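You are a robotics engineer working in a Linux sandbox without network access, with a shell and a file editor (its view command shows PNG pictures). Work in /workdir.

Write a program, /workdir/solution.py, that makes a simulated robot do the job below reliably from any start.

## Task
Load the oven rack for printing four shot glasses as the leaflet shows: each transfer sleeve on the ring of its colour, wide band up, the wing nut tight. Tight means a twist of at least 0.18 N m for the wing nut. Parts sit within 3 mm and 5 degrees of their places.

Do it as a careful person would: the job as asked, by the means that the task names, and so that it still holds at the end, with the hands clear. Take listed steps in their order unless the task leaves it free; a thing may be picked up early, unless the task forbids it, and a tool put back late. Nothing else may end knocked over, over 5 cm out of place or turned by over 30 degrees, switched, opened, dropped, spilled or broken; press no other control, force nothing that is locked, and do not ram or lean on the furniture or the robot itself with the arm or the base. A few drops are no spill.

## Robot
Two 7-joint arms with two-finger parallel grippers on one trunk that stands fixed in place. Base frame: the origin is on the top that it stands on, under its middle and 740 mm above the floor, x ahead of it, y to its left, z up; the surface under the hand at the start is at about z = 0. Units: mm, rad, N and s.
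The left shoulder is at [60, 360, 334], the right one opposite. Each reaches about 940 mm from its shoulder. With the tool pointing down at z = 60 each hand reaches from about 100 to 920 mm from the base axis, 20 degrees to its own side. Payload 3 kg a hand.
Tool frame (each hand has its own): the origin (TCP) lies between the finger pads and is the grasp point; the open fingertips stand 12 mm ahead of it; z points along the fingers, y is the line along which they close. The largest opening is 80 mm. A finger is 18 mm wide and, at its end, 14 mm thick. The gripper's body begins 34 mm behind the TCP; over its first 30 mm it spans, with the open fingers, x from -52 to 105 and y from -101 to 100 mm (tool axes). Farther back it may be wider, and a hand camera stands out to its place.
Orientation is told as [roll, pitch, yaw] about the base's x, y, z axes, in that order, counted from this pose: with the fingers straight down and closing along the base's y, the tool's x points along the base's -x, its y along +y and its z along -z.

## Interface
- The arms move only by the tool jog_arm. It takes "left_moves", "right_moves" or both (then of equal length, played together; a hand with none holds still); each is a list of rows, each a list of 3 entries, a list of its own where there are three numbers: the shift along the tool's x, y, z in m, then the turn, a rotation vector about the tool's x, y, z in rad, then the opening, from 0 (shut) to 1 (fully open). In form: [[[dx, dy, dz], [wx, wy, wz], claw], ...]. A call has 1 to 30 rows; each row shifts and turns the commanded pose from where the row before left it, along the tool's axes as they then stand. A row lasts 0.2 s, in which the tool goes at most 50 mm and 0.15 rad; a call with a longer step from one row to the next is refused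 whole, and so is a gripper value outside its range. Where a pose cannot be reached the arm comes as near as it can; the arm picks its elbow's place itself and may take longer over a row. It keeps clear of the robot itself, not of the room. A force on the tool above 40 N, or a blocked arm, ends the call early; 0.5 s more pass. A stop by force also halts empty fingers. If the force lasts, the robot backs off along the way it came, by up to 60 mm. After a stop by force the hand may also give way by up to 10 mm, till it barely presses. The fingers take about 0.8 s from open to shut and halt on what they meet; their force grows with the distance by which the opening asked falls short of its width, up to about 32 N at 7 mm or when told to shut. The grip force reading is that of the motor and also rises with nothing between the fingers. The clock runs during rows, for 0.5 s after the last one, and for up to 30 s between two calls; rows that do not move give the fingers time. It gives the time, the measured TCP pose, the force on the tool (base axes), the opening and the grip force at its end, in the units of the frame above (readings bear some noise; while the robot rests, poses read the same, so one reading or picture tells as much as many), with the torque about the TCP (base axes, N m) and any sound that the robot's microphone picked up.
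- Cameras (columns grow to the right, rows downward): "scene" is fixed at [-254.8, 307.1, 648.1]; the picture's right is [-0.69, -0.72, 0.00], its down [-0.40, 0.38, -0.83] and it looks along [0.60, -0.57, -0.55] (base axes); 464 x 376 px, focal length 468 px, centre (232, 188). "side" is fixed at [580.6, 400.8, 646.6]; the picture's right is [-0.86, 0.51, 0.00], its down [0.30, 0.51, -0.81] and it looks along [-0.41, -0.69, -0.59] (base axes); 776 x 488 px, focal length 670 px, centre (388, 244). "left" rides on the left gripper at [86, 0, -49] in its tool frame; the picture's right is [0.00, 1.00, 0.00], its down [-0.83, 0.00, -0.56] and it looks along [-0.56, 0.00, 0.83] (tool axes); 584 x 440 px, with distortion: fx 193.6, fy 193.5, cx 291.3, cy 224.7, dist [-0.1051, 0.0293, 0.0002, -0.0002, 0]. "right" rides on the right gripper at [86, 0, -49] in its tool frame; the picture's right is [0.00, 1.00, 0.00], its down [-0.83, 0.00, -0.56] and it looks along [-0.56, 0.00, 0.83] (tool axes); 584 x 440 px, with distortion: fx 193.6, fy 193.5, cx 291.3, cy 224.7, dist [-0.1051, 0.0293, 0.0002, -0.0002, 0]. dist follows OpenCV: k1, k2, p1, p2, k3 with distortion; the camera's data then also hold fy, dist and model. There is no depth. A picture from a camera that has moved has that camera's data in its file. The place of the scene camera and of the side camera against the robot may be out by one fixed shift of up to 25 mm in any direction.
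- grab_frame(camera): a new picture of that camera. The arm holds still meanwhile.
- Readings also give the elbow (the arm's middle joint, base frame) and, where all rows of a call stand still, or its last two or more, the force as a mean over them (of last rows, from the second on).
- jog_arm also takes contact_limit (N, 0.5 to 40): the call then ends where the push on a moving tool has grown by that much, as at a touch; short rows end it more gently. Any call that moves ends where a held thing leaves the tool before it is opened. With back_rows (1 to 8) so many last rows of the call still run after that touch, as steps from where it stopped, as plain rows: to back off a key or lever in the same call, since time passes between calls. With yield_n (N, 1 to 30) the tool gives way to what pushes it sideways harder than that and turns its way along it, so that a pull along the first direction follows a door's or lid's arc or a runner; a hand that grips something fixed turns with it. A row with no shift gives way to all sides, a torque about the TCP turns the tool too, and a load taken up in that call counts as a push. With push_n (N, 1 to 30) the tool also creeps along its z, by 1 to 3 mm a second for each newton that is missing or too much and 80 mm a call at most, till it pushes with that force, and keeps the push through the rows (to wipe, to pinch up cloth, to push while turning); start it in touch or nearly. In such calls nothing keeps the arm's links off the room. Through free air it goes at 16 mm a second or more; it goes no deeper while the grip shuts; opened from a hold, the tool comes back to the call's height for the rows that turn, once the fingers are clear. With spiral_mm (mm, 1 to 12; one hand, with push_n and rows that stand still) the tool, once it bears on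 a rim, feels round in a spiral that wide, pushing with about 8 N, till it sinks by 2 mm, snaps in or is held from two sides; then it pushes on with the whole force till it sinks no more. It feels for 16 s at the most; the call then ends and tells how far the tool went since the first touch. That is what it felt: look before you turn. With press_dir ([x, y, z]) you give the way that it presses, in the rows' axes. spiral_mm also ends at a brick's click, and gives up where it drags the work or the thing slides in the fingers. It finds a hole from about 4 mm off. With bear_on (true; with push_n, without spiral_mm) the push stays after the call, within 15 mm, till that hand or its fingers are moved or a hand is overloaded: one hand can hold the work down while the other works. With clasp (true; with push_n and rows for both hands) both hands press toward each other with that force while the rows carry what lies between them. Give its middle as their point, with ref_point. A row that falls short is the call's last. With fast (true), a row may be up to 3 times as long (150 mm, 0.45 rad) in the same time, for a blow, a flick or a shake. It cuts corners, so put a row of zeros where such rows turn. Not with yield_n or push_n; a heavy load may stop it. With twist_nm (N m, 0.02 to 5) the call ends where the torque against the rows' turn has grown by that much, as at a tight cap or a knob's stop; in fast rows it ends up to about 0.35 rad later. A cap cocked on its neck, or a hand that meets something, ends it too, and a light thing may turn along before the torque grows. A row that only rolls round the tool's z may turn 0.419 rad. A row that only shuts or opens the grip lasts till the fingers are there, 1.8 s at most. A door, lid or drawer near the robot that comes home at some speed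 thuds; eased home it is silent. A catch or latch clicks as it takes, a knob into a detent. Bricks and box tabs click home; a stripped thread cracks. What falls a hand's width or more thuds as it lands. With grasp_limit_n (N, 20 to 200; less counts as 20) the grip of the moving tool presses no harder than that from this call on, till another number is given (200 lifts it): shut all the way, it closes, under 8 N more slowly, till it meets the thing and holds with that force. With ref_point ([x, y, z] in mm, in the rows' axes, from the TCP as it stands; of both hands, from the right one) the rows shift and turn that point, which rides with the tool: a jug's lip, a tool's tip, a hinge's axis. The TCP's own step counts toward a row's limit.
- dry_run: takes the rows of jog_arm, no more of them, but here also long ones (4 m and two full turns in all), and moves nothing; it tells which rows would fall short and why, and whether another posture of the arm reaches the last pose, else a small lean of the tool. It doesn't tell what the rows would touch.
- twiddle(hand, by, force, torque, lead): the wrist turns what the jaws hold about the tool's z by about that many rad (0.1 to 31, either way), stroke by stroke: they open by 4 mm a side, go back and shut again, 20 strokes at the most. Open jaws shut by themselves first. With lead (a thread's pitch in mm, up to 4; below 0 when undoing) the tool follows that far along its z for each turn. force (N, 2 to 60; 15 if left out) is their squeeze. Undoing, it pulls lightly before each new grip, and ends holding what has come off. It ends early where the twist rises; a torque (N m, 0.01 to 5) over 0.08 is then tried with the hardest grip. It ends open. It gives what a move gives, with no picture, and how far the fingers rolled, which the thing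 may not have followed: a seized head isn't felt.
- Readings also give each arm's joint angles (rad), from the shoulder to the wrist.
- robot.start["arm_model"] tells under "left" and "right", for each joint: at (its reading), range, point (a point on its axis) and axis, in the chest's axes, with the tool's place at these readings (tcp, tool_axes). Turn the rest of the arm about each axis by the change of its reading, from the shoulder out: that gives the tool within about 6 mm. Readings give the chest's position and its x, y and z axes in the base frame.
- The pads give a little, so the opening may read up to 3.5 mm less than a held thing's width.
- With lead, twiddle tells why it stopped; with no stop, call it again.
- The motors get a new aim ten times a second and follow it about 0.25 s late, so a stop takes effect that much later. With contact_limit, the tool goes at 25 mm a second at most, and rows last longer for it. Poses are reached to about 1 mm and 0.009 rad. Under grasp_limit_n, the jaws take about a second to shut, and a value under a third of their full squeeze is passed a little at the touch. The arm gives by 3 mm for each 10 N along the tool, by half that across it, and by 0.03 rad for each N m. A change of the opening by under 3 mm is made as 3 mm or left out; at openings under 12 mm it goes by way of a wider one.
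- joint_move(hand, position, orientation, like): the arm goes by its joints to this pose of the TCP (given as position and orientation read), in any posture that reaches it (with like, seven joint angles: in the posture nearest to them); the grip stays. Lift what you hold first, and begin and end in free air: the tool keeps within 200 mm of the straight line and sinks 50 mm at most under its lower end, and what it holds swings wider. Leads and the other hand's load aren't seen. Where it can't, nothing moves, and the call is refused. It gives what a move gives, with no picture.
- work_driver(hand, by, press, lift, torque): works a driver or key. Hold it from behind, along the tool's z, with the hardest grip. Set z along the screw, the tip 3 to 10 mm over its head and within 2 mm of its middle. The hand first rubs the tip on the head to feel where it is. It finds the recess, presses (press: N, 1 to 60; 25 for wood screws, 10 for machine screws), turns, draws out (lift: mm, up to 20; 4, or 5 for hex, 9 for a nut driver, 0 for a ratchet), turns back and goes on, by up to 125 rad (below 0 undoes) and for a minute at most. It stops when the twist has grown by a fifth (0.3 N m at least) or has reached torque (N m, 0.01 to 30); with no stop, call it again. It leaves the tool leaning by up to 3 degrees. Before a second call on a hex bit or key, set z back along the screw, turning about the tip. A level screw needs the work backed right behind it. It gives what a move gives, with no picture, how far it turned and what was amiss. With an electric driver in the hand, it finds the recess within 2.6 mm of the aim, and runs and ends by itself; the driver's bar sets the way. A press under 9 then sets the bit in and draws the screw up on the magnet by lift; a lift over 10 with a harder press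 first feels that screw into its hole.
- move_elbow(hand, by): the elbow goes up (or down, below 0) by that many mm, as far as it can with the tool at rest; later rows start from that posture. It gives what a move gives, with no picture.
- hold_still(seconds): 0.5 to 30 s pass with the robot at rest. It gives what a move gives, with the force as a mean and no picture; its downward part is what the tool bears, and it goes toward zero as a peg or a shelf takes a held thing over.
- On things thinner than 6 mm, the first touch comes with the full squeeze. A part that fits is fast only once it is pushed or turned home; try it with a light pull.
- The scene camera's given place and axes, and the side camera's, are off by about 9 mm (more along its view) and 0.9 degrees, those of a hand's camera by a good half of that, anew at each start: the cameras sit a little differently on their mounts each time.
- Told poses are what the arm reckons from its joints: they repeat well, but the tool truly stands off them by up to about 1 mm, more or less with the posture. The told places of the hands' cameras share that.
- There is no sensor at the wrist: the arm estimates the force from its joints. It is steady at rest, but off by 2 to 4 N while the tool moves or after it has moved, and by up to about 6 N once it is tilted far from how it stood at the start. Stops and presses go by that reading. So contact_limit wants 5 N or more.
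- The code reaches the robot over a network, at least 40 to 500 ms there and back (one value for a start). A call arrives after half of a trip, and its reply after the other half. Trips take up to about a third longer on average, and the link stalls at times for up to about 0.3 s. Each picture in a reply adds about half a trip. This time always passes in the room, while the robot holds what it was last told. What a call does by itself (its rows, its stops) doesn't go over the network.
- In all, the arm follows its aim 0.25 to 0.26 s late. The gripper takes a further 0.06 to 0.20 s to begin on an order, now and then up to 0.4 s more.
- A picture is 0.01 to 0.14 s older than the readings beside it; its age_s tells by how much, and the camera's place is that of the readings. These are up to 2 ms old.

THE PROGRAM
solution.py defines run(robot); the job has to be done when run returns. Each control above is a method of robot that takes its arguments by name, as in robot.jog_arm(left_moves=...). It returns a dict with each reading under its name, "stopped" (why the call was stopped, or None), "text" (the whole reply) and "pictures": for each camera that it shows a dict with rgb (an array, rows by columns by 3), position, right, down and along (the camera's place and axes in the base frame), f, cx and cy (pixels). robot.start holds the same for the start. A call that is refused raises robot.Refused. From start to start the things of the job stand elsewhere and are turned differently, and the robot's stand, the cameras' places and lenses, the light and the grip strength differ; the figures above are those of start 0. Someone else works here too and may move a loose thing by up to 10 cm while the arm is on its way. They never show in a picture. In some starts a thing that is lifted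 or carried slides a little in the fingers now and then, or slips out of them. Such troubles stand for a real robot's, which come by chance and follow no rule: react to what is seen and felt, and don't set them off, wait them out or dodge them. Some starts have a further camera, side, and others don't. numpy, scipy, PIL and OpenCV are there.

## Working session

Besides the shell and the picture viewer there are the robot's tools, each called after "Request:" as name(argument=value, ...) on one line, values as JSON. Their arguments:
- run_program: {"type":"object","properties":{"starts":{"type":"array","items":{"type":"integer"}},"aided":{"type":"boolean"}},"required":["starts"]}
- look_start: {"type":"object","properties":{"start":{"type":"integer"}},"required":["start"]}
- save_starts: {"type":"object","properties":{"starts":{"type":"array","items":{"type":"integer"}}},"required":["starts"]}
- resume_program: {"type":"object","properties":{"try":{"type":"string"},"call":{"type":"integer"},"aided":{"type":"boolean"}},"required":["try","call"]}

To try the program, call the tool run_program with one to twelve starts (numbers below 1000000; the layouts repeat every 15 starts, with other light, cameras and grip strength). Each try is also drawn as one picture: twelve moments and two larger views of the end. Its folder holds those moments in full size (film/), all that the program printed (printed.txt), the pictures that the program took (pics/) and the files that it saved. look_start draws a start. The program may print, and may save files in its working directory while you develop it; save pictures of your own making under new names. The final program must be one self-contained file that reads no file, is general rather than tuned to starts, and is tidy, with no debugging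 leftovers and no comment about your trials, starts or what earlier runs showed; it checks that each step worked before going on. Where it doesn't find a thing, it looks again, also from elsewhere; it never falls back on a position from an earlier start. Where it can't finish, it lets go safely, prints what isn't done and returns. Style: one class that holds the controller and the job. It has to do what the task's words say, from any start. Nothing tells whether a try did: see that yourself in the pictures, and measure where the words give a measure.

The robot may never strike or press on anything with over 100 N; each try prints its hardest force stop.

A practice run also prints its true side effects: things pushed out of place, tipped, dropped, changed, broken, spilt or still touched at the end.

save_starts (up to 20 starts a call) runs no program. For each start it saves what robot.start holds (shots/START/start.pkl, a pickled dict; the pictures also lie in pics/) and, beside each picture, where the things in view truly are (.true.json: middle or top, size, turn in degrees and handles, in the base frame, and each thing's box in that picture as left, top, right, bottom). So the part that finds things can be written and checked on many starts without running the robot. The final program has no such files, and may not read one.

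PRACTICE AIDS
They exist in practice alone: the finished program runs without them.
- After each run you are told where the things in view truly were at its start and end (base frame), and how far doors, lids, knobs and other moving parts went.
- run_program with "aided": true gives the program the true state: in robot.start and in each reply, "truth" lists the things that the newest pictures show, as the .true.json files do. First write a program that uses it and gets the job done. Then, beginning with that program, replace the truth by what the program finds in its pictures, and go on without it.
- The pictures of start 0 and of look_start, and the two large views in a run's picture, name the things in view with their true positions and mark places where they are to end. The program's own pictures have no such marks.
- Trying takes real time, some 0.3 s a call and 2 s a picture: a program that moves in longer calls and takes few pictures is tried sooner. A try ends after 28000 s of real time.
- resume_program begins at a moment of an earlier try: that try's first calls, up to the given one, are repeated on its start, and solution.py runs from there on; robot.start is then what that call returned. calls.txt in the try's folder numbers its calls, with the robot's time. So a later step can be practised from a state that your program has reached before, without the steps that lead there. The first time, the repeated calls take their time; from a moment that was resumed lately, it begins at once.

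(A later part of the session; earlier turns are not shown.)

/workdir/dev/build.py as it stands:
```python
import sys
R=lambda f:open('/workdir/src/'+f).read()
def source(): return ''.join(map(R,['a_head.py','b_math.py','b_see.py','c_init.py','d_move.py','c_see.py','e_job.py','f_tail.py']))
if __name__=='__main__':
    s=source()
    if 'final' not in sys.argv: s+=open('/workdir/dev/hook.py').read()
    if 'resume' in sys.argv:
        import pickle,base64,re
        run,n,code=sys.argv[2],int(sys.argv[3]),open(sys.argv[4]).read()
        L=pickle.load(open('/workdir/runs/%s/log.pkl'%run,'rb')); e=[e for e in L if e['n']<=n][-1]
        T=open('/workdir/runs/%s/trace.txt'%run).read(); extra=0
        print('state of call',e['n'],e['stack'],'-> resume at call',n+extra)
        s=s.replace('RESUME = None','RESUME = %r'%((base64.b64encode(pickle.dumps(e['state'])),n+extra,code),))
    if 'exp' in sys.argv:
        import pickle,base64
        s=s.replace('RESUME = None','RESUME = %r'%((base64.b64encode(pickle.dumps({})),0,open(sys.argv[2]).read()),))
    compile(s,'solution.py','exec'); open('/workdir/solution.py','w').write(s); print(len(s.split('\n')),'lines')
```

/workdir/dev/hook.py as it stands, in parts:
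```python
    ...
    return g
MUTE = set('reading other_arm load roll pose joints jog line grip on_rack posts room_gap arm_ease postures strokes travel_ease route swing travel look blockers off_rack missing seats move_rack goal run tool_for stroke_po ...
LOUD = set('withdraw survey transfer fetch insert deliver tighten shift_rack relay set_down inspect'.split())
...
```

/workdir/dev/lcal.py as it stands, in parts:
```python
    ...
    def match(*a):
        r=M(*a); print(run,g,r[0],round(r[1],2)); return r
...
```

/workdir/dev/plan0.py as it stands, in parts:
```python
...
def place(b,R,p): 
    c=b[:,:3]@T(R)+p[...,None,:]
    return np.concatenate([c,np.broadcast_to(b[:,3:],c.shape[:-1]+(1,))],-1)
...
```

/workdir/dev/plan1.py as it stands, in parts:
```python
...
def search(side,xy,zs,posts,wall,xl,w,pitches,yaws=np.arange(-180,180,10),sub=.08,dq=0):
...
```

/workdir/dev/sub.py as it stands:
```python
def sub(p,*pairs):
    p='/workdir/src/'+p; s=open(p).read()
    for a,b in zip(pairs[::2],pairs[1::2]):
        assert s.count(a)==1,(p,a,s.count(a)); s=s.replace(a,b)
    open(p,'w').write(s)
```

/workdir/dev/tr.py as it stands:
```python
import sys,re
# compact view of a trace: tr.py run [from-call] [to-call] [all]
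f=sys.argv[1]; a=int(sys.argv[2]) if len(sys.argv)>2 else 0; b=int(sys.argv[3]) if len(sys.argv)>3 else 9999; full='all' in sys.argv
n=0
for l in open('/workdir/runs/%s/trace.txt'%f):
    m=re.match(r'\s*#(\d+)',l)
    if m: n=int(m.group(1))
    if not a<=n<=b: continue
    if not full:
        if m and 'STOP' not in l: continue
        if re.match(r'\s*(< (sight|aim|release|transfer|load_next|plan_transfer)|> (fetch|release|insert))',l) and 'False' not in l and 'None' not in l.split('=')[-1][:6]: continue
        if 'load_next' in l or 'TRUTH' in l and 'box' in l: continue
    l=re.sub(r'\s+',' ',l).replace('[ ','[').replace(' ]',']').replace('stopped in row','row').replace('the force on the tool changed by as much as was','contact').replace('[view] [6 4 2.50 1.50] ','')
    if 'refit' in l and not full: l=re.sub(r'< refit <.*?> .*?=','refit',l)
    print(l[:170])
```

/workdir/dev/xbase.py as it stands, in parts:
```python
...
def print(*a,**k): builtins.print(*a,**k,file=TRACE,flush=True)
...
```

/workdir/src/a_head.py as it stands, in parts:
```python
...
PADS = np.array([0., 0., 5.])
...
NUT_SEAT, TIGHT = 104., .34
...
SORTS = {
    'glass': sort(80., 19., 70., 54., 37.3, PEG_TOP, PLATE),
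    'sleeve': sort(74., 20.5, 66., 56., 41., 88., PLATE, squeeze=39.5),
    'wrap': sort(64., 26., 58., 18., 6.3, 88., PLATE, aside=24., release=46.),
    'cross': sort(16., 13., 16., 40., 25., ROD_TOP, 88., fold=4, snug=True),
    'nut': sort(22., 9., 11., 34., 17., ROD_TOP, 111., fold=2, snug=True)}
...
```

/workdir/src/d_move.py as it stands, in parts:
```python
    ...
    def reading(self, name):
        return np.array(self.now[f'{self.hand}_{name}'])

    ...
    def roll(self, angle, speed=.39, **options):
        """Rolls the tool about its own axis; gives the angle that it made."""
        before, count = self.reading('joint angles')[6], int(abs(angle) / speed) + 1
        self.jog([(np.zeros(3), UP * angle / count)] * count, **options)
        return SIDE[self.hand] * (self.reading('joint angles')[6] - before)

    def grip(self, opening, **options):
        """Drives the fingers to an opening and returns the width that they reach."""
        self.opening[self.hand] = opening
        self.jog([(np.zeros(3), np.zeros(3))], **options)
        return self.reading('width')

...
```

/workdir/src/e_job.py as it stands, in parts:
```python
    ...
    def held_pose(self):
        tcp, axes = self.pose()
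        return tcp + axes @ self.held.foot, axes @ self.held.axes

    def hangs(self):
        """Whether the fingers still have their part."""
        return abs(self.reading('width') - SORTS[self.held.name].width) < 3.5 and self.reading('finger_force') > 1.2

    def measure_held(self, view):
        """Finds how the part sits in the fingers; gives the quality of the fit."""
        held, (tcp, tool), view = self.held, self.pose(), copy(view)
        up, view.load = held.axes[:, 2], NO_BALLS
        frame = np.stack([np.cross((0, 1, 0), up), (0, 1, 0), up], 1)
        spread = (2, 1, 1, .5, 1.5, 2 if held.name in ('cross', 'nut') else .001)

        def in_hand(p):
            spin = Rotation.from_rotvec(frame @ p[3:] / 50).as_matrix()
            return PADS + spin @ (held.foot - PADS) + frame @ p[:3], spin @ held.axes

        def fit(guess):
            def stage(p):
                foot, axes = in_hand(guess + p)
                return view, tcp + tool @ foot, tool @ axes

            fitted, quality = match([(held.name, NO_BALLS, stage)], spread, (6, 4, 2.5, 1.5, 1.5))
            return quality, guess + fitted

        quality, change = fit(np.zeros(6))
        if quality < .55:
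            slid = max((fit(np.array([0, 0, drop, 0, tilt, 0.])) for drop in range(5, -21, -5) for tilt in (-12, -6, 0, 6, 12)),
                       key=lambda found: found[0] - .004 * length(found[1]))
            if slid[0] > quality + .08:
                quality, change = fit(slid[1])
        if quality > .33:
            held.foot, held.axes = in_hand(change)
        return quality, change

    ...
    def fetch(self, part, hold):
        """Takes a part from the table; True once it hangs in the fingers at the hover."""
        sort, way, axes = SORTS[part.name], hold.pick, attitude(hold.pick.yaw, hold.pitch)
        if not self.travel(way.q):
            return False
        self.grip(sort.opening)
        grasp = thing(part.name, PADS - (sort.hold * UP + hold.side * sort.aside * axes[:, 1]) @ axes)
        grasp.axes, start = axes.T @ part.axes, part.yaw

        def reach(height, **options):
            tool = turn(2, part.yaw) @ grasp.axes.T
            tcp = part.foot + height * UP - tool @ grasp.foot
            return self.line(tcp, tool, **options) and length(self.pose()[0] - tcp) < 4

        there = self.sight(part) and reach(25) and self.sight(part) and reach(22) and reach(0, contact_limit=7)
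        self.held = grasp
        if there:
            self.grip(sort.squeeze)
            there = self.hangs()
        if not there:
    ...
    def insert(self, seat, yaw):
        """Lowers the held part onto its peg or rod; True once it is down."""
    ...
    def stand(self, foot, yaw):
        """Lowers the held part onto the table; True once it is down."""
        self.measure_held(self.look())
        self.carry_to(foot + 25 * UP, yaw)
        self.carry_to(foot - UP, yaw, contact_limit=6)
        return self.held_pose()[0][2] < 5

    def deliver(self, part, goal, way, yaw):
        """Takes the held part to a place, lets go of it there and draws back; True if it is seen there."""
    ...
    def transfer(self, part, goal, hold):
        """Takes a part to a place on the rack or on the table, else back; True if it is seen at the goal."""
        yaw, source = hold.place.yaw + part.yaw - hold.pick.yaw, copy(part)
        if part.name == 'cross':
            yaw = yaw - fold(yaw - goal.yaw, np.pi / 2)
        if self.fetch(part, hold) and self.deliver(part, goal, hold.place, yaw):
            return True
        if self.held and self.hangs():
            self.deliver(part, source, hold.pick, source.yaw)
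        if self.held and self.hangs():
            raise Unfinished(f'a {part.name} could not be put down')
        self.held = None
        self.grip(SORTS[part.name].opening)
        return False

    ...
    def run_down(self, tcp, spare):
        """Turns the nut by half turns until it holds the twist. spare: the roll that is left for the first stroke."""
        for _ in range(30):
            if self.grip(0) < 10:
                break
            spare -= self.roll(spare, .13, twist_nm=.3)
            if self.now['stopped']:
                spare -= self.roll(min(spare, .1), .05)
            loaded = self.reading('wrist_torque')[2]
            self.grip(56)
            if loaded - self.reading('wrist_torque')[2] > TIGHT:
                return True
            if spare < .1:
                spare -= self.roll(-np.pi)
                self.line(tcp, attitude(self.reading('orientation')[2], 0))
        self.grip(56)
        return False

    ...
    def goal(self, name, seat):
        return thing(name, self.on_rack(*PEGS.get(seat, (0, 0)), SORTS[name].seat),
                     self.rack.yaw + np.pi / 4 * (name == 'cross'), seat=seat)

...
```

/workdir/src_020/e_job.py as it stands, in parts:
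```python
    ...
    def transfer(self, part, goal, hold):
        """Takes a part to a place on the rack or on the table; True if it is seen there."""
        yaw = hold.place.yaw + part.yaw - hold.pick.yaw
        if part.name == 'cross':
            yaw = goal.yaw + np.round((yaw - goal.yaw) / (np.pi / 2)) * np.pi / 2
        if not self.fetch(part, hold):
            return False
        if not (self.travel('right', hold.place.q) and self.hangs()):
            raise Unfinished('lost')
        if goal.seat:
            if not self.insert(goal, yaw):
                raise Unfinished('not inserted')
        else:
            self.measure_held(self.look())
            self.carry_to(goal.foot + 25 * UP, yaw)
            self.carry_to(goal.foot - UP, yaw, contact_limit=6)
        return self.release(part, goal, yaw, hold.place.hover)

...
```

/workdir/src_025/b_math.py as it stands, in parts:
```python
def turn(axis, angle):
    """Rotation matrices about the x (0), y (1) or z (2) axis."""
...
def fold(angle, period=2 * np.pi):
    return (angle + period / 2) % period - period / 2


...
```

```bash
cd /workdir; cat > tmp/ed2.py <<'EOF'
import sys; sys.path.insert(0,'dev')
from sub import sub
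sub('e_job.py',
'''        for _ in range(30):
            if self.grip(0) < 10:
                break
            spare -= self.roll(spare, .13, twist_nm=.3)
            if self.now['stopped']:
                spare -= self.roll(min(spare, .1), .05)
            loaded = self.reading('wrist_torque')[2]
            self.grip(56)
            if loaded - self.reading('wrist_torque')[2] > TIGHT:
                return True
''','''        stalls = 0
        for _ in range(30):
            if self.grip(0) < 10:
                break
            made = self.roll(spare, .13, twist_nm=.3)
            stalls = stalls + 1 if self.now['stopped'] and made < .25 else 0
            if self.now['stopped']:
                made += self.roll(min(spare - made, .1), .05)
            spare, loaded = spare - made, self.reading('wrist_torque')[2]
            self.grip(56)
            if loaded - self.reading('wrist_torque')[2] > TIGHT or stalls == 3:
                return True
''',
'''        grasp.axes, start = axes.T @ part.axes, part.yaw

        def reach(height, **options):
            tool = turn(2, part.yaw) @ grasp.axes.T
''','''        grasp.axes, start = axes.T @ turn(2, part.yaw), part.yaw

        def reach(height, **options):
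            tool = part.axes @ grasp.axes.T
''',
'''        return self.held_pose()[0][2] < 5
''','''        return self.held_pose()[0][2] < foot[2] + 5
''',
'''        yaw, source = hold.place.yaw + part.yaw - hold.pick.yaw, copy(part)
        if part.name == 'cross':
            yaw = yaw - fold(yaw - goal.yaw, np.pi / 2)
        if self.fetch(part, hold) and self.deliver(part, goal, hold.place, yaw):
            return True
        if self.held and self.hangs():
            self.deliver(part, source, hold.pick, source.yaw)
''','''        yaw = hold.place.yaw + part.yaw - hold.pick.yaw
        if part.name == 'cross':
            yaw = yaw - fold(yaw - goal.yaw, np.pi / 2)
        if self.fetch(part, hold) and self.has_slid() and self.deliver(part, copy(part), hold.pick, part.yaw):
            self.fetch(part, hold)
        if self.held and self.deliver(part, goal, hold.place, yaw):
            return True
        if self.held and self.hangs():
            self.deliver(part, copy(part), hold.pick, part.yaw)
''',
'''    def measure_held(self, view):
        """Finds how the part sits in the fingers; gives the quality of the fit."""''',
'''    def has_slid(self):
        return (PADS - self.held.foot) @ self.held.axes[:, 2] > SORTS[self.held.name].hold + 4

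    def measure_held(self, view):
        """Finds how the part sits in the fingers; gives the quality of the fit."""''')
EOF
python tmp/ed2.py; sed -i 's/tool_for stroke_points carry_to/has_slid carry_to/' dev/hook.py; python dev/build.py
```

```text
1341 lines
```

Request:
run_program(starts=[15,16,17,19,20,21,22,23], aided=true)

```text
start 15: the program ran to its end; ended at 414 s after 259 calls; force stops 0; side effects: none; picture: runs/027_start15/film.png
truly, at the start (base frame, mm): oven rack middle [234.0, -286.0, 59.0], turned -90.0 degrees; white shot glass middle [179.0, -428.0, 40.0], turned -70.0 degrees; sunrise transfer sleeve middle [370.0, -455.0, 37.0], turned -89.0 degrees; silicone wrap middle [223.0, -147.0, 32.0], turned -76.0 degrees; white shot glass middle [292.0, -414.0, 40.0], turned -76.0 degrees; flower transfer sleeve middle [160.0, -494.0, 37.0], turned -84.0 degrees; silicone wrap middle [106.0, -93.0, 32.0], turned -85.0 degrees; white shot glass middle [446.0, -367.0, 40.0], turned -96.0 degrees; mountain transfer sleeve middle [464.0, -524.0, 37.0], turned -86.0 degrees; silicone wrap middle [299.0, -148.0, 32.0], turned -80.0 degrees; white shot glass middle [371.0, -392.0, 40.0], turned -81.0 degrees; wave transfer sleeve middle [302.0, -522.0, 37.0], turned -15.0 degrees; silicone wrap middle [275.0, -54.0, 32.0], turned -96.0 degrees; hold-down cross middle [456.0, -108.0, 8.0], turned -102.0 degrees; wing nut middle [369.0, -242.0, 11.0], turned -18.0 degrees; shipping label middle [412.0, 35.0, 75.0], turned -90.0 degrees
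truly, at the end (base frame, mm): oven rack middle [254.0, -264.0, 59.0], turned -88.0 degrees; white shot glass middle [296.0, -220.0, 48.0], turned 15.0 degrees; sunrise transfer sleeve middle [210.0, -223.0, 45.0], turned -89.0 degrees; silicone wrap middle [223.0, -147.0, 32.0], turned -76.0 degrees; white shot glass middle [298.0, -306.0, 48.0], turned -41.0 degrees; flower transfer sleeve middle [212.0, -310.0, 45.0], turned -17.0 degrees; silicone wrap middle [106.0, -93.0, 32.0], turned -85.0 degrees; white shot glass middle [212.0, -309.0, 48.0], turned 131.0 degrees; mountain transfer sleeve middle [563.0, -538.0, 37.0], turned -87.0 degrees; silicone wrap middle [299.0, -148.0, 32.0], turned -80.0 degrees; white shot glass middle [210.0, -223.0, 48.0], turned -72.0 degrees; wave transfer sleeve middle [296.0, -220.0, 45.0], turned -73.0 degrees; silicone wrap middle [275.0, -54.0, 32.0], turned -96.0 degrees; hold-down cross middle [456.0, -108.0, 8.0], turned -102.0 degrees; wing nut middle [369.0, -242.0, 11.0], turned -18.0 degrees
Stopped: the hand has no way to take a sleeve to the rack. Not done: put on every sleeve, put on every wrap, put on every cross, put on every nut, tighten the wing nut.

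start 16: the program ran to its end; ended at 218 s after 159 calls; force stops 0; side effects: none; picture: runs/027_start16/film.png
truly, at the start (base frame, mm): oven rack middle [291.0, -398.0, 59.0], turned -94.0 degrees; sunrise transfer sleeve middle [362.0, -618.0, 37.0], turned -89.0 degrees; silicone wrap middle [179.0, -243.0, 32.0], turned -71.0 degrees; white shot glass middle [236.0, -532.0, 40.0], turned -91.0 degrees; silicone wrap middle [209.0, -144.0, 32.0], turned -96.0 degrees; white shot glass middle [436.0, -427.0, 40.0], turned -63.0 degrees; mountain transfer sleeve middle [437.0, -595.0, 37.0], turned -39.0 degrees; silicone wrap middle [299.0, -257.0, 32.0], turned -101.0 degrees; white shot glass middle [454.0, -502.0, 40.0], turned -60.0 degrees; wave transfer sleeve middle [303.0, -536.0, 37.0], turned -28.0 degrees; silicone wrap middle [289.0, -176.0, 32.0], turned -61.0 degrees; hold-down cross middle [426.0, -220.0, 8.0], turned -96.0 degrees; wing nut middle [439.0, -345.0, 11.0], turned 4.0 degrees; leaflet middle [601.0, -415.0, 139.0], turned -92.0 degrees; shipping label middle [412.0, -65.0, 75.0], turned -90.0 degrees; label feeder middle [438.0, -65.0, 38.0], turned -90.0 degrees
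truly, at the end (base frame, mm): oven rack middle [293.0, -394.0, 59.0], turned -94.0 degrees; white shot glass middle [340.0, -356.0, 48.0], turned -98.0 degrees; sunrise transfer sleeve middle [362.0, -618.0, 37.0], turned -89.0 degrees; silicone wrap middle [179.0, -243.0, 32.0], turned -71.0 degrees; white shot glass middle [247.0, -433.0, 48.0], turned -118.0 degrees; flower transfer sleeve middle [109.0, -588.0, 37.0], turned -101.0 degrees; silicone wrap middle [209.0, -144.0, 32.0], turned -96.0 degrees; white shot glass middle [470.0, -369.0, 19.0], turned -83.0 degrees; mountain transfer sleeve middle [437.0, -595.0, 37.0], turned -39.0 degrees; silicone wrap middle [299.0, -257.0, 32.0], turned -101.0 degrees; white shot glass middle [252.0, -348.0, 48.0], turned 145.0 degrees; wave transfer sleeve middle [303.0, -536.0, 37.0], turned -28.0 degrees; silicone wrap middle [289.0, -176.0, 32.0], turned -61.0 degrees; hold-down cross middle [426.0, -220.0, 8.0], turned -96.0 degrees; wing nut middle [439.0, -345.0, 11.0], turned 4.0 degrees
truly, parts that move: brown carton back bottom flap turns from 90 (shut) to 0 (open) degrees: 0 at the start, 0 to 0 on the way, 0 at the end
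Stopped: a glass is not to be seen. Not done: put on every glass, put on every sleeve, put on every wrap, put on every cross, put on every nut, tighten the wing nut.

start 17: the program ran to its end; ended at 800 s after 543 calls; force stops 0; side effects: none; picture: runs/027_start17/film.png
truly, at the start (base frame, mm): oven rack middle [239.0, -287.0, 59.0], turned -90.0 degrees; white shot glass middle [177.0, -419.0, 40.0], turned -105.0 degrees; sunrise transfer sleeve middle [303.0, -422.0, 37.0], turned -103.0 degrees; silicone wrap middle [237.0, -137.0, 32.0], turned -86.0 degrees; white shot glass middle [381.0, -329.0, 40.0], turned -99.0 degrees; flower transfer sleeve middle [218.0, -494.0, 37.0], turned -66.0 degrees; silicone wrap middle [101.0, -93.0, 32.0], turned -77.0 degrees; white shot glass middle [460.0, -367.0, 40.0], turned -110.0 degrees; mountain transfer sleeve middle [429.0, -486.0, 37.0], turned -58.0 degrees; silicone wrap middle [314.0, -138.0, 32.0], turned -77.0 degrees; white shot glass middle [371.0, -405.0, 40.0], turned -124.0 degrees; wave transfer sleeve middle [315.0, -494.0, 37.0], turned -20.0 degrees; silicone wrap middle [235.0, -46.0, 32.0], turned -90.0 degrees; hold-down cross middle [431.0, -116.0, 8.0], turned -93.0 degrees; wing nut middle [445.0, -304.0, 11.0], turned -2.0 degrees; shipping label middle [412.0, 35.0, 75.0], turned -90.0 degrees
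truly, at the end (base frame, mm): oven rack middle [266.0, -258.0, 59.0], turned -90.0 degrees; white shot glass middle [309.0, -215.0, 48.0], turned -22.0 degrees; sunrise transfer sleeve middle [223.0, -214.0, 45.0], turned -89.0 degrees; silicone wrap middle [309.0, -300.0, 40.0], turned -105.0 degrees; white shot glass middle [223.0, -214.0, 48.0], turned 13.0 degrees; flower transfer sleeve middle [222.0, -299.0, 45.0], turned -131.0 degrees; silicone wrap middle [309.0, -216.0, 40.0], turned -13.0 degrees; white shot glass middle [223.0, -300.0, 48.0], turned 92.0 degrees; mountain transfer sleeve middle [309.0, -301.0, 45.0], turned -116.0 degrees; silicone wrap middle [222.0, -214.0, 40.0], turned -69.0 degrees; white shot glass middle [310.0, -301.0, 48.0], turned -147.0 degrees; wave transfer sleeve middle [309.0, -215.0, 45.0], turned -27.0 degrees; silicone wrap middle [222.0, -298.0, 40.0], turned -108.0 degrees; hold-down cross middle [266.0, -259.0, 96.0], turned 88.0 degrees; wing nut middle [266.0, -258.0, 115.0], turned -164.0 degrees
The rack is loaded and the wing nut is tight.

start 19: the program ran to its end; ended at 909 s after 598 calls; force stops 0; side effects: none; picture: runs/027_start19/film.png
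truly, at the start (base frame, mm): oven rack middle [269.0, -400.0, 59.0], turned -92.0 degrees; white shot glass middle [128.0, -497.0, 40.0], turned -79.0 degrees; sunrise transfer sleeve middle [359.0, -607.0, 37.0], turned -94.0 degrees; silicone wrap middle [179.0, -263.0, 32.0], turned -100.0 degrees; white shot glass middle [286.0, -529.0, 40.0], turned -88.0 degrees; flower transfer sleeve middle [182.0, -627.0, 37.0], turned -102.0 degrees; silicone wrap middle [157.0, -143.0, 32.0], turned -91.0 degrees; white shot glass middle [407.0, -419.0, 40.0], turned -115.0 degrees; mountain transfer sleeve middle [449.0, -632.0, 37.0], turned -52.0 degrees; silicone wrap middle [277.0, -240.0, 32.0], turned -84.0 degrees; white shot glass middle [423.0, -515.0, 40.0], turned -64.0 degrees; wave transfer sleeve middle [347.0, -530.0, 37.0], turned -15.0 degrees; silicone wrap middle [268.0, -149.0, 32.0], turned -83.0 degrees; hold-down cross middle [422.0, -206.0, 8.0], turned -87.0 degrees; wing nut middle [446.0, -321.0, 11.0], turned -28.0 degrees; shipping label middle [412.0, -65.0, 75.0], turned -90.0 degrees
truly, at the end (base frame, mm): oven rack middle [286.0, -393.0, 59.0], turned -93.0 degrees; white shot glass middle [327.0, -437.0, 48.0], turned -82.0 degrees; sunrise transfer sleeve middle [246.0, -348.0, 45.0], turned -111.0 degrees; silicone wrap middle [327.0, -437.0, 40.0], turned -126.0 degrees; white shot glass middle [331.0, -352.0, 48.0], turned -150.0 degrees; flower transfer sleeve middle [241.0, -435.0, 45.0], turned 143.0 degrees; silicone wrap middle [330.0, -353.0, 40.0], turned -131.0 degrees; white shot glass middle [241.0, -435.0, 48.0], turned 123.0 degrees; mountain transfer sleeve middle [327.0, -438.0, 45.0], turned 147.0 degrees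; silicone wrap middle [241.0, -435.0, 40.0], turned -159.0 degrees; white shot glass middle [245.0, -348.0, 48.0], turned -171.0 degrees; wave transfer sleeve middle [330.0, -353.0, 45.0], turned -33.0 degrees; silicone wrap middle [245.0, -348.0, 40.0], turned -159.0 degrees; hold-down cross middle [287.0, -393.0, 96.0], turned -3.0 degrees; wing nut middle [286.0, -393.0, 115.0], turned 84.0 degrees
Stopped: the wing nut is not tight. Not done: tighten the wing nut.

start 20: the program ran to its end; ended at 515 s after 386 calls; force stops 0; side effects: none; picture: runs/027_start20/film.png
truly, at the start (base frame, mm): oven rack middle [245.0, -391.0, 59.0], turned -93.0 degrees; white shot glass middle [208.0, -525.0, 40.0], turned -97.0 degrees; sunrise transfer sleeve middle [362.0, -638.0, 37.0], turned -83.0 degrees; silicone wrap middle [220.0, -243.0, 32.0], turned -114.0 degrees; white shot glass middle [290.0, -532.0, 40.0], turned -94.0 degrees; flower transfer sleeve middle [171.0, -632.0, 37.0], turned -51.0 degrees; silicone wrap middle [169.0, -147.0, 32.0], turned -106.0 degrees; white shot glass middle [403.0, -463.0, 40.0], turned -78.0 degrees; mountain transfer sleeve middle [448.0, -569.0, 37.0], turned -65.0 degrees; silicone wrap middle [313.0, -253.0, 32.0], turned -97.0 degrees; white shot glass middle [376.0, -529.0, 40.0], turned -105.0 degrees; wave transfer sleeve middle [278.0, -599.0, 37.0], turned -47.0 degrees; silicone wrap middle [298.0, -154.0, 32.0], turned -82.0 degrees; hold-down cross middle [424.0, -210.0, 8.0], turned -84.0 degrees; wing nut middle [459.0, -346.0, 11.0], turned -53.0 degrees; shipping label middle [412.0, -65.0, 75.0], turned -90.0 degrees
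truly, at the end (base frame, mm): oven rack middle [280.0, -386.0, 59.0], turned -92.0 degrees; white shot glass middle [322.0, -430.0, 48.0], turned -107.0 degrees; sunrise transfer sleeve middle [239.0, -341.0, 45.0], turned -104.0 degrees; silicone wrap middle [321.0, -428.0, 40.0], turned -138.0 degrees; white shot glass middle [325.0, -344.0, 48.0], turned -149.0 degrees; flower transfer sleeve middle [234.0, -428.0, 45.0], turned -166.0 degrees; silicone wrap middle [325.0, -346.0, 40.0], turned -133.0 degrees; white shot glass middle [235.0, -427.0, 48.0], turned -163.0 degrees; mountain transfer sleeve middle [322.0, -429.0, 45.0], turned 97.0 degrees; silicone wrap middle [234.0, -427.0, 40.0], turned -159.0 degrees; white shot glass middle [239.0, -342.0, 48.0], turned -92.0 degrees; wave transfer sleeve middle [325.0, -345.0, 45.0], turned -87.0 degrees; silicone wrap middle [240.0, -341.0, 40.0], turned -160.0 degrees; hold-down cross middle [280.0, -387.0, 96.0], turned -3.0 degrees; wing nut middle [280.0, -386.0, 122.0], turned 111.0 degrees
Stopped: the rack is not to be seen from above the wing nut. Not done: tighten the wing nut.

start 21: the program ran to its end; ended at 677 s after 476 calls; force stops 0; side effects: none; picture: runs/027_start21/film.png
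truly, at the start (base frame, mm): oven rack middle [237.0, -397.0, 59.0], turned -85.0 degrees; white shot glass middle [224.0, -534.0, 40.0], turned -97.0 degrees; sunrise transfer sleeve middle [365.0, -624.0, 37.0], turned -108.0 degrees; silicone wrap middle [176.0, -252.0, 32.0], turned -97.0 degrees; white shot glass middle [294.0, -531.0, 40.0], turned -83.0 degrees; silicone wrap middle [234.0, -159.0, 32.0], turned -95.0 degrees; white shot glass middle [403.0, -406.0, 40.0], turned -85.0 degrees; mountain transfer sleeve middle [450.0, -617.0, 37.0], turned -38.0 degrees; silicone wrap middle [266.0, -240.0, 32.0], turned -107.0 degrees; white shot glass middle [394.0, -498.0, 40.0], turned -88.0 degrees; wave transfer sleeve middle [260.0, -609.0, 37.0], turned -50.0 degrees; silicone wrap middle [305.0, -165.0, 32.0], turned -90.0 degrees; hold-down cross middle [414.0, -226.0, 8.0], turned -96.0 degrees; wing nut middle [445.0, -345.0, 11.0], turned -17.0 degrees; shipping label middle [412.0, -65.0, 75.0], turned -90.0 degrees; label feeder middle [438.0, -65.0, 38.0], turned -90.0 degrees
truly, at the end (base frame, mm): oven rack middle [278.0, -396.0, 59.0], turned -85.0 degrees; white shot glass middle [325.0, -435.0, 48.0], turned -99.0 degrees; sunrise transfer sleeve middle [230.0, -357.0, 45.0], turned -119.0 degrees; silicone wrap middle [326.0, -433.0, 40.0], turned -144.0 degrees; white shot glass middle [316.0, -349.0, 48.0], turned -93.0 degrees; flower transfer sleeve middle [238.0, -443.0, 45.0], turned -82.0 degrees; silicone wrap middle [238.0, -443.0, 40.0], turned -145.0 degrees; white shot glass middle [239.0, -442.0, 48.0], turned -178.0 degrees; mountain transfer sleeve middle [325.0, -434.0, 45.0], turned -100.0 degrees; silicone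 wrap middle [316.0, -350.0, 40.0], turned -115.0 degrees; white shot glass middle [231.0, -357.0, 48.0], turned -8.0 degrees; wave transfer sleeve middle [316.0, -350.0, 45.0], turned -137.0 degrees; silicone wrap middle [230.0, -357.0, 40.0], turned -62.0 degrees; hold-down cross middle [278.0, -396.0, 96.0], turned 6.0 degrees; wing nut middle [278.0, -396.0, 115.0], turned 130.0 degrees
The rack is loaded and the wing nut is tight.

start 22: the program ran to its end; ended at 541 s after 389 calls; force stops 0; side effects: none; picture: runs/027_start22/film.png
truly, at the start (base frame, mm): oven rack middle [255.0, -291.0, 59.0], turned -81.0 degrees; white shot glass middle [211.0, -423.0, 40.0], turned -88.0 degrees; sunrise transfer sleeve middle [434.0, -406.0, 37.0], turned -114.0 degrees; silicone wrap middle [104.0, -204.0, 32.0], turned -76.0 degrees; white shot glass middle [290.0, -426.0, 40.0], turned -90.0 degrees; flower transfer sleeve middle [181.0, -501.0, 37.0], turned -49.0 degrees; silicone wrap middle [118.0, -63.0, 32.0], turned -85.0 degrees; white shot glass middle [441.0, -341.0, 40.0], turned -79.0 degrees; mountain transfer sleeve middle [371.0, -494.0, 37.0], turned -80.0 degrees; silicone wrap middle [346.0, -138.0, 32.0], turned -78.0 degrees; white shot glass middle [509.0, -333.0, 40.0], turned -90.0 degrees; wave transfer sleeve middle [265.0, -536.0, 37.0], turned -31.0 degrees; silicone wrap middle [250.0, -89.0, 32.0], turned -108.0 degrees; hold-down cross middle [461.0, -130.0, 8.0], turned -85.0 degrees; wing nut middle [424.0, -261.0, 11.0], turned -49.0 degrees; shipping label middle [412.0, 35.0, 75.0], turned -90.0 degrees
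truly, at the end (base frame, mm): oven rack middle [270.0, -292.0, 59.0], turned -80.0 degrees; white shot glass middle [305.0, -242.0, 48.0], turned -11.0 degrees; sunrise transfer sleeve middle [221.0, -257.0, 45.0], turned -126.0 degrees; silicone wrap middle [306.0, -243.0, 40.0], turned -79.0 degrees; white shot glass middle [321.0, -327.0, 48.0], turned -65.0 degrees; flower transfer sleeve middle [236.0, -341.0, 45.0], turned -99.0 degrees; silicone wrap middle [320.0, -328.0, 40.0], turned -37.0 degrees; white shot glass middle [220.0, -257.0, 48.0], turned -60.0 degrees; mountain transfer sleeve middle [321.0, -327.0, 45.0], turned -99.0 degrees; silicone wrap middle [236.0, -340.0, 40.0], turned -101.0 degrees; white shot glass middle [235.0, -341.0, 48.0], turned 89.0 degrees; wave transfer sleeve middle [306.0, -243.0, 45.0], turned -51.0 degrees; silicone wrap middle [220.0, -257.0, 40.0], turned -148.0 degrees; hold-down cross middle [270.0, -292.0, 96.0], turned 110.0 degrees; wing nut middle [424.0, -261.0, 11.0], turned -49.0 degrees
Stopped: a cross is not to be seen. Not done: put on every cross, put on every nut, tighten the wing nut.

start 23: the program ran to its end; ended at 753 s after 494 calls; force stops 0; side effects: none; picture: runs/027_start23/film.png
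truly, at the start (base frame, mm): oven rack middle [238.0, -386.0, 59.0], turned -93.0 degrees; white shot glass middle [198.0, -528.0, 40.0], turned -104.0 degrees; sunrise transfer sleeve middle [295.0, -527.0, 37.0], turned -104.0 degrees; silicone wrap middle [226.0, -246.0, 32.0], turned -90.0 degrees; white shot glass middle [395.0, -438.0, 40.0], turned -116.0 degrees; flower transfer sleeve middle [134.0, -516.0, 37.0], turned -87.0 degrees; silicone wrap middle [157.0, -185.0, 32.0], turned -89.0 degrees; white shot glass middle [475.0, -437.0, 40.0], turned -97.0 degrees; mountain transfer sleeve middle [501.0, -580.0, 37.0], turned -60.0 degrees; silicone wrap middle [306.0, -248.0, 32.0], turned -88.0 degrees; white shot glass middle [421.0, -504.0, 40.0], turned -109.0 degrees; wave transfer sleeve middle [330.0, -629.0, 37.0], turned -44.0 degrees; silicone wrap middle [259.0, -149.0, 32.0], turned -111.0 degrees; hold-down cross middle [437.0, -218.0, 8.0], turned -89.0 degrees; wing nut middle [412.0, -336.0, 11.0], turned -12.0 degrees; shipping label middle [412.0, -65.0, 75.0], turned -90.0 degrees
truly, at the end (base frame, mm): oven rack middle [274.0, -370.0, 59.0], turned -90.0 degrees; white shot glass middle [317.0, -413.0, 48.0], turned -120.0 degrees; sunrise transfer sleeve middle [230.0, -327.0, 45.0], turned -37.0 degrees; silicone wrap middle [318.0, -327.0, 40.0], turned -125.0 degrees; white shot glass middle [318.0, -327.0, 48.0], turned -94.0 degrees; flower transfer sleeve middle [230.0, -414.0, 45.0], turned -103.0 degrees; silicone wrap middle [317.0, -412.0, 40.0], turned -147.0 degrees; white shot glass middle [231.0, -327.0, 48.0], turned 165.0 degrees; mountain transfer sleeve middle [317.0, -413.0, 45.0], turned -133.0 degrees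; silicone wrap middle [230.0, -415.0, 40.0], turned -134.0 degrees; white shot glass middle [230.0, -413.0, 48.0], turned -132.0 degrees; wave transfer sleeve middle [318.0, -327.0, 45.0], turned -106.0 degrees; silicone wrap middle [230.0, -327.0, 40.0], turned -162.0 degrees; hold-down cross middle [275.0, -370.0, 96.0], turned -1.0 degrees; wing nut middle [274.0, -370.0, 115.0], turned -58.0 degrees
The rack is loaded and the wing nut is tight.
```

```bash
cd /workdir; grep -n "TRUTH\|STOP\|False" runs/027_start16/trace.txt | sed 's/  */ /g' | cut -c1-190 | tail -22; python dev/tr.py 027_start16 105 135 all | cut -c1-170 | head -50
```

```text
78: TRUTH white shot glass [457.0, -503.0, 147.0] yaw -60.0 tilt 0 [107.0, 187.0]
88: TRUTH white shot glass [284.0, -323.0, 146.0] yaw 145.0 tilt 1 [106.0, 187.0]
94: TRUTH white shot glass [252.0, -349.0, 88.0] yaw 146.0 tilt 0 [48.0, 128.0]
95: TRUTH key ring box [220.0, -53.0, 13.0] yaw -92.0 tilt 0 [0.0, 26.0]
101: TRUTH white shot glass [253.0, -349.0, 86.0] yaw 145.0 tilt 1 [46.0, 126.0]
105: #55 jog_a r t85 [254.1, -346.9, 81.3] [0, 42, 41] F [-0.9, -1.0, -0.4] Tz 0.0 w 37.0 36.8 {'contact_limit': 6} STOP stopped in row 2 (right hand): the force on the tool changed by as mu
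111: TRUTH white shot glass [252.0, -348.0, 48.0] yaw 145.0 tilt 0 [8.0, 88.0]
133: #70 jog_a r t102 [435.9, -385.4, 180.1] [-1, 34, 89] F [0.3, 0.6, 0.1] Tz 0.0 w 19.1 0.0 STOP stopped in row 5 (right hand): the held thing left the tool; the commanded pose is now the 
134: < fetch = False (6s)
136: < transfer = False (6s)
137: < load_next glass [pink blue green] = False (6s)
141: TRUTH white shot glass [470.0, -369.0, 19.0] yaw -83.0 tilt 90 [-6.0, 44.0]
184: TRUTH shot glass box [298.0, -50.0, 23.0] yaw -88.0 tilt 0 [0.0, 45.0]
214: TRUTH white shot glass [236.0, -532.0, 145.0] yaw -91.0 tilt 0 [105.0, 185.0]
221: TRUTH white shot glass [269.0, -468.0, 145.0] yaw -118.0 tilt 0 [105.0, 185.0]
227: TRUTH white shot glass [246.0, -433.0, 84.0] yaw -118.0 tilt 0 [44.0, 125.0]
238: TRUTH white shot glass [247.0, -434.0, 87.0] yaw -118.0 tilt 0 [46.0, 127.0]
249: TRUTH white shot glass [247.0, -433.0, 48.0] yaw -118.0 tilt 0 [8.0, 88.0]
272: TRUTH white shot glass [158.0, -516.0, 146.0] yaw -101.0 tilt 0 [106.0, 186.0]
280: TRUTH white shot glass [370.0, -380.0, 146.0] yaw -98.0 tilt 0 [106.0, 186.0]
286: TRUTH white shot glass [339.0, -354.0, 86.0] yaw -98.0 tilt 1 [46.0, 126.0]
306: TRUTH white shot glass [340.0, -356.0, 48.0] yaw -98.0 tilt 0 [8.0, 88.0]
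 #105 pic [35] 
 TRUTH shot glass box [298.0, -50.0, 23.0] yaw -88.0 tilt 0 [0.0, 45.0] 
 < views_from [[230 -480 300 0 34] [390 -480 300 0 34] [420 -340 300 0 34] [400 -200 300 0 34] [230 -170 300 45 34]] = [view view view view view] (7s) 
 < spot_parts [16] sleeve 4 = [<sleeve:orange [361.17 -619.46 -0.] y-0 q0.65> <sleeve:green [436.5 -596.27 -0.] y-0 q0.63> <sleeve:pink [107.78 -589.15 0.] y0 q0.61> <sle
 < spot_parts [16] wrap 4 = [<wrap [298.79 -259.31 -0.] y0 q0.57> <wrap [179.52 -244.49 -0.] y0 q0.54> <wrap [209.39 -146.2 -0.] y-0 q0.52> <wrap [288.94 -177.62 -0.] y-0
 < spot_parts [16] cross 1 = [<cross [425. -223.14 -0.] y39 q0.60>] 
 < spot_parts [16] nut 1 = [<nut [437.99 -346.91 -0.] y5 q0.53>] 
 < spot_parts [16] glass 3 = [<glass [235.5 -532.64 -0.] y0 q0.61> <glass [157.71 -517.53 0.] y-0 q0.51>] 
 < views_from [] = [] 
 < find_wall [16] = -683.50 
 < map_clutter [8] = arr(397, 4) (14s) 
 < survey = None (46s) 
 < plan_transfer <glass [235.51 -532.62 -0.] y0 q0.61> <glass [246.2 -435.5 7.] y-5 @pink> = {pitch=0.59 side=0 ease=0.88 worth=0.88 pick={yaw=5.76 ease=0.88 hover=[235.5
 > transfer <glass [235.51 -532.62 -0.] y0 q0.61> <glass [246.2 -435.5 7.] y-5 @pink> {pitch=0.59 side=0 ease=0.88 worth=0.88 pick={yaw=5.76 ease=0.88 hover=[235.51 -532.
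 > fetch <glass [235.51 -532.62 -0.] y0 q0.61> {pitch=0.59 side=0 ease=0.88 worth=0.88 pick={yaw=5.76 ease=0.88 hover=[235.51 -532.62 105.]} place={yaw=5.29 ease=1.21 hov
 #106 joint r t164 [283.2, -317.8, 174.9] [-23, 57, -1] F [-2.1, -2.2, -1.8] Tz -0.12 w 53.5 0.1 q [-1.1, 0.2, 1.3, 2.6, -0.2, 1.6, 0.3] 
 #107 joint r t166 [237.6, -533.8, 179.2] [0, 34, -30] F [-1.9, -1.2, -2.4] Tz -0.14 w 53.5 0.1 q [-1.5, -0.4, 0.9, 2.8, 0.2, 1.2, -0.4] 
 #108 jog_a r t166 [237.7, -533.8, 179.2] [0, 34, -30] F [-1.9, -1.0, -2.3] Tz -0.17 w 53.5 0.1 
 #109 pic [36] 
 < refit <glass [235.51 -532.62 -0.] y0 q0.61> = <glass [234.73 -532.96 -0.] y0 q0.59> 
 < sight <glass [234.73 -532.96 -0.] y0 q0.61> = True 
 #110 jog_a r t168 [237.5, -534.7, 99.2] [0, 34, -30] F [-1.0, -1.9, -2.6] Tz -0.05 w 53.5 0.0 
 #111 pic [37] 
 < refit <glass [234.73 -532.96 -0.] y0 q0.61> = <glass [235.26 -532.27 -0.] y0 q0.51> 
 < sight <glass [235.26 -532.27 -0.] y0 q0.61> = True 
 #112 jog_a r t169 [237.8, -533.2, 96.1] [0, 34, -30] F [0.0, -2.2, -2.4] Tz -0.06 w 53.5 0.0 
 #113 jog_a r t171 [237.6, -533.7, 73.7] [0, 34, -30] F [-0.7, -2.5, -1.9] Tz -0.05 w 53.5 0.0 {'contact_limit': 7} 
 #114 jog_a r t173 [237.7, -533.7, 73.8] [0, 34, -30] F [-0.8, -2.5, -1.6] Tz -0.03 w 37.3 36.7 
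 #115 jog_a r t174 [237.9, -533.1, 99.9] [0, 34, -30] F [-0.9, -1.7, -3.2] Tz -0.18 w 37.3 36.7 
 #116 jog_a r t175 [238.3, -533.9, 178.9] [0, 34, -30] F [-0.6, -1.8, -3.5] Tz -0.12 w 37.3 37.3 
 #117 pic [38] 
 TRUTH white shot glass [236.0, -532.0, 145.0] yaw -91.0 tilt 0 [105.0, 185.0] 
 < measure_held view = [0.47 [-0.05 -0.82 -0.64 -0.14 -0.26 -0.]] 
 < fetch = True (10s) 
 > deliver <glass [235.26 -532.27 -0.] y0 q0.61> <glass [246.2 -435.5 7.] y-5 @pink> {yaw=5.29 ease=1.21 hover=[267.95 -469.07 105.]} -0.47 
 #118 joint r t178 [270.0, -471.6, 178.9] [0, 34, -57] F [-0.5, -0.6, -2.2] Tz -0.05 w 37.3 37.4 q [-1.9, -1.3, 1.4, 2.7, 1.0, 1.9, -0.5] 
 > insert pink -0.47 
 #119 pic [39] 
 TRUTH white shot glass [269.0, -468.0, 145.0] yaw -118.0 tilt 0 [105.0, 185.0] 
 < measure_held view = [0.49 [0.78 0.17 0.39 -0.09 0.35 -0.]] 
 < refit <rack [292.48 -396.06 -1.] y-5> = <rack [291.59 -397.11 -1.02] y-5 q0.92> 
 < aim pink = [245.27 -436.51 6.98] 
 #120 jog_a r t180 [246.7, -437.5, 118.5] [1, 34, -57] F [-0.9, -2.8, -2.8] Tz -0.17 w 37.3 37.0 
 #121 pic [40] 
 TRUTH white shot glass [246.0, -433.0, 84.0] yaw -118.0 tilt 0 [44.0, 125.0] 
 < measure_held view = [0.55 [0.66 0. -1.66 -0.05 0.25 -0.]] 
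 < refit <rack [291.59 -397.11 -1.02] y-5 q0.92> = <rack [291.82 -397.5 -1.06] y-5 q0.87> 
 < aim pink = [245.54 -436.94 6.94] 
 #122 jog_a r t181 [246.6, -437.5, 119.3] [1, 34, -57] F [-0.9, -2.4, -3.7] Tz -0.19 w 37.3 36.8 
 #123 pic [41] 
```

```bash
cd /workdir; sed -n 112,140p runs/027_start16/trace.txt | sed 's/  */ /g' | cut -c1-260; cat runs/027_start16/printed.txt | head; sed -n 66,73p runs/027_start16/calls.txt | cut -c1-300
```

```text
 < refit <glass [ 251.6 -349.2 8. ] y-154 q0.72 @orange> [view] = <glass [ 250.67 -348.58 8. ] y-154 q0.54 @orange>
 < deliver = True (9s)
 < transfer = True (15s)
 < load_next glass [orange pink blue green] = True (15s)
 < plan_transfer <glass [ 436.12 -428.19 -0. ] y0 q0.72> <glass [ 245.25 -435.05 7. ] y-4 @pink> = {pitch=0.59 side=0 ease=1.20 worth=1.20 pick={yaw=1.57 ease=1.32 hover=[ 436.12 -388.19 105. ]} place={yaw=5.29 ease=1.20 hover=[ 267.07 -468.57 105. ]}}
 > transfer <glass [ 436.12 -428.19 -0. ] y0 q0.72> <glass [ 245.25 -435.05 7. ] y-4 @pink> {pitch=0.59 side=0 ease=1.20 worth=1.20 pick={yaw=1.57 ease=1.32 hover=[ 436.12 -388.19 105. ]} place={yaw=5.29 ease=1.20 hover=[ 267.07 -468.57 105. ]}}
 > fetch <glass [ 436.12 -428.19 -0. ] y0 q0.72> {pitch=0.59 side=0 ease=1.20 worth=1.20 pick={yaw=1.57 ease=1.32 hover=[ 436.12 -388.19 105. ]} place={yaw=5.29 ease=1.20 hover=[ 267.07 -468.57 105. ]}}
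 #60 joint r t91 [453.3, -269.9, 160.0] [-8, 33, 87] F [0.4, 0.3, 0.4] Tz -0.13 w 53.8 0.0 q [-1.0, -0.1, 1.4, 2.6, -0.7, 0.8, -0.6] 
 #61 joint r t92 [436.0, -386.0, 179.0] [0, 34, 90] F [-0.4, 0.4, 0.0] Tz 0.04 w 53.8 0.0 q [-1.0, -0.4, 1.1, 2.8, -0.4, 0.7, -1.1] 
 #62 jog_a r t93 [436.2, -385.7, 179.1] [0, 34, 90] F [-0.3, 0.3, 0.1] Tz 0.03 w 53.8 0.2 
 #63 pic [18]
 < refit <glass [ 436.12 -428.19 -0. ] y0 q0.72> [view] [6 4 2.50 1.50] = <glass [ 436.13 -427.86 -0. ] y0 q0.50>
 < sight <glass [ 436.13 -427.86 -0. ] y0 q0.72> = True
 #64 jog_a r t95 [436.6, -425.3, 99.0] [0, 34, 90] F [0.3, 0.3, 1.4] Tz -0.05 w 53.8 0.1 
 #65 pic [19]
 < refit <glass [ 436.13 -427.86 -0. ] y0 q0.72> [view] [6 4 2.50 1.50] = <glass [ 434.72 -427.91 -0. ] y0 q0.52>
 < sight <glass [ 434.72 -427.91 -0. ] y0 q0.72> = True
 #66 jog_a r t96 [434.5, -424.4, 95.9] [0, 34, 90] F [-0.6, -0.6, 1.2] Tz 0.09 w 53.8 0.1 
 #67 jog_a r t98 [434.4, -425.6, 74.6] [0, 34, 90] F [0.7, -0.4, 1.8] Tz -0.07 w 53.8 0.0 {'contact_limit': 7} 
 #68 jog_a r t99 [434.4, -425.5, 74.5] [0, 34, 90] F [0.2, 0.0, 2.0] Tz -0.04 w 37.3 36.9 
 #69 jog_a r t100 [433.4, -424.9, 98.2] [0, 34, 90] F [1.0, -0.9, -0.3] Tz -0.24 w 37.3 37.4 
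 #70 jog_a r t102 [435.9, -385.4, 180.1] [-1, 34, 89] F [0.3, 0.6, 0.1] Tz 0.0 w 19.1 0.0 STOP stopped in row 5 (right hand): the held thing left the tool; the commanded pose is now the measured one 
 < fetch = False (6s)
 #71 jog_a r t103 [435.9, -385.4, 179.8] [-1, 34, 89] F [0.3, 0.6, 0.1] Tz -0.01 w 53.5 0.0 
 < transfer = False (6s)
 < load_next glass [pink blue green] = False (6s)
 > survey glass
 #72 joint r t105 [410.9, -430.0, 393.9] [0, 5, 0] F [0.2, -1.3, -0.2] Tz -0.15 w 53.5 0.0 q [-0.8, -0.7, 0.5, 2.4, 0.3, 1.4, -0.4] 
 #73 pic [20]
Stopped: a glass is not to be seen. Not done: put on every glass, put on every sleeve, put on every wrap, put on every cross, put on every nut, tighten the wing nut.
66 96.0 s jog_arm
67 97.5 s jog_arm
68 99.0 s jog_arm
69 100.4 s jog_arm
70 102.0 s jog_arm
71 103.4 s jog_arm
72 105.2 s joint_move
73 105.3 s grab_frame
```

```bash
cd /workdir; cat > dev/slips.py <<'EOF'
import sys,re,glob
for f in sorted(sum((glob.glob('/workdir/runs/%s*/trace.txt'%a) for a in sys.argv[1:]),[])):
    part=''; n=0; ctx=''; k=0
    for l in open(f):
        m=re.match(r'\s*#(\d+)',l)
        if m: n=int(m.group(1))
        m=re.match(r'\s*> (fetch|deliver|insert) ?(<\w+)?',l)
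        if m: ctx=m.group(1); part=m.group(2) or part; k+=ctx=='fetch'
        if 'held thing left' in l or 'held t' in l: print(f.split('/')[3],n,part,k,ctx,'LEFT',re.sub(r'\s+',' ',l)[:60])
        m=re.search(r'measure_held view = \[(\S+) \[(.*?)\]',l)
        if m:
            v=list(map(float,m.group(2).split()))
            if abs(v[2])>3.5 or abs(v[4])>4: print(f.split('/')[3],n,part,k,ctx,'SLID',m.group(1),v)
EOF
python dev/slips.py 02
```

```text
021_start6 500 <nut 15 fetch LEFT  #500 jog_a r t584 [441.9, -344.2, 40.8] [0, 26, 152] F [1.7
026_start13 65 <glass 2 fetch LEFT  #65 jog_a r t105 [433.8, -433.5, 164.6] [0, 42, 97] F [1.9,
026_start13 373 <cross 14 fetch SLID 0.67 [-0.23, -0.07, -6.95, 0.02, -1.18, 4.99]
026_start13 377 <cross 14 deliver LEFT  #377 joint r t546 [314.5, -412.7, 167.9] [0, 34, -38] F [1.
027_start16 70 <glass 2 fetch LEFT  #70 jog_a r t102 [435.9, -385.4, 180.1] [-1, 34, 89] F [0.3
027_start17 173 <sleeve 6 fetch SLID 0.71 [-0.44, 0.77, -17.51, -0.55, 0.13, -0.0]
027_start17 306 <wrap 12 fetch SLID 0.64 [-1.2, 2.11, -4.38, -2.48, 4.47, 0.0]
027_start17 355 <wrap 14 insert SLID 0.62 [-1.48, 1.08, -0.64, -0.11, 4.06, 0.0]
027_start20 96 <glass 3 insert SLID 0.56 [-0.05, 0.7, 0.15, 0.34, -4.04, 0.0]
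027_start20 108 <glass 3 insert SLID 0.64 [-0.47, -0.06, 0.87, -0.21, 4.1, -0.0]
027_start21 314 <wrap 12 fetch SLID 0.50 [0.34, 0.95, 4.49, 0.76, 0.09, 0.0]
027_start21 317 <wrap 12 insert SLID 0.65 [0.01, 1.34, -4.43, -2.33, 0.37, -0.0]
```

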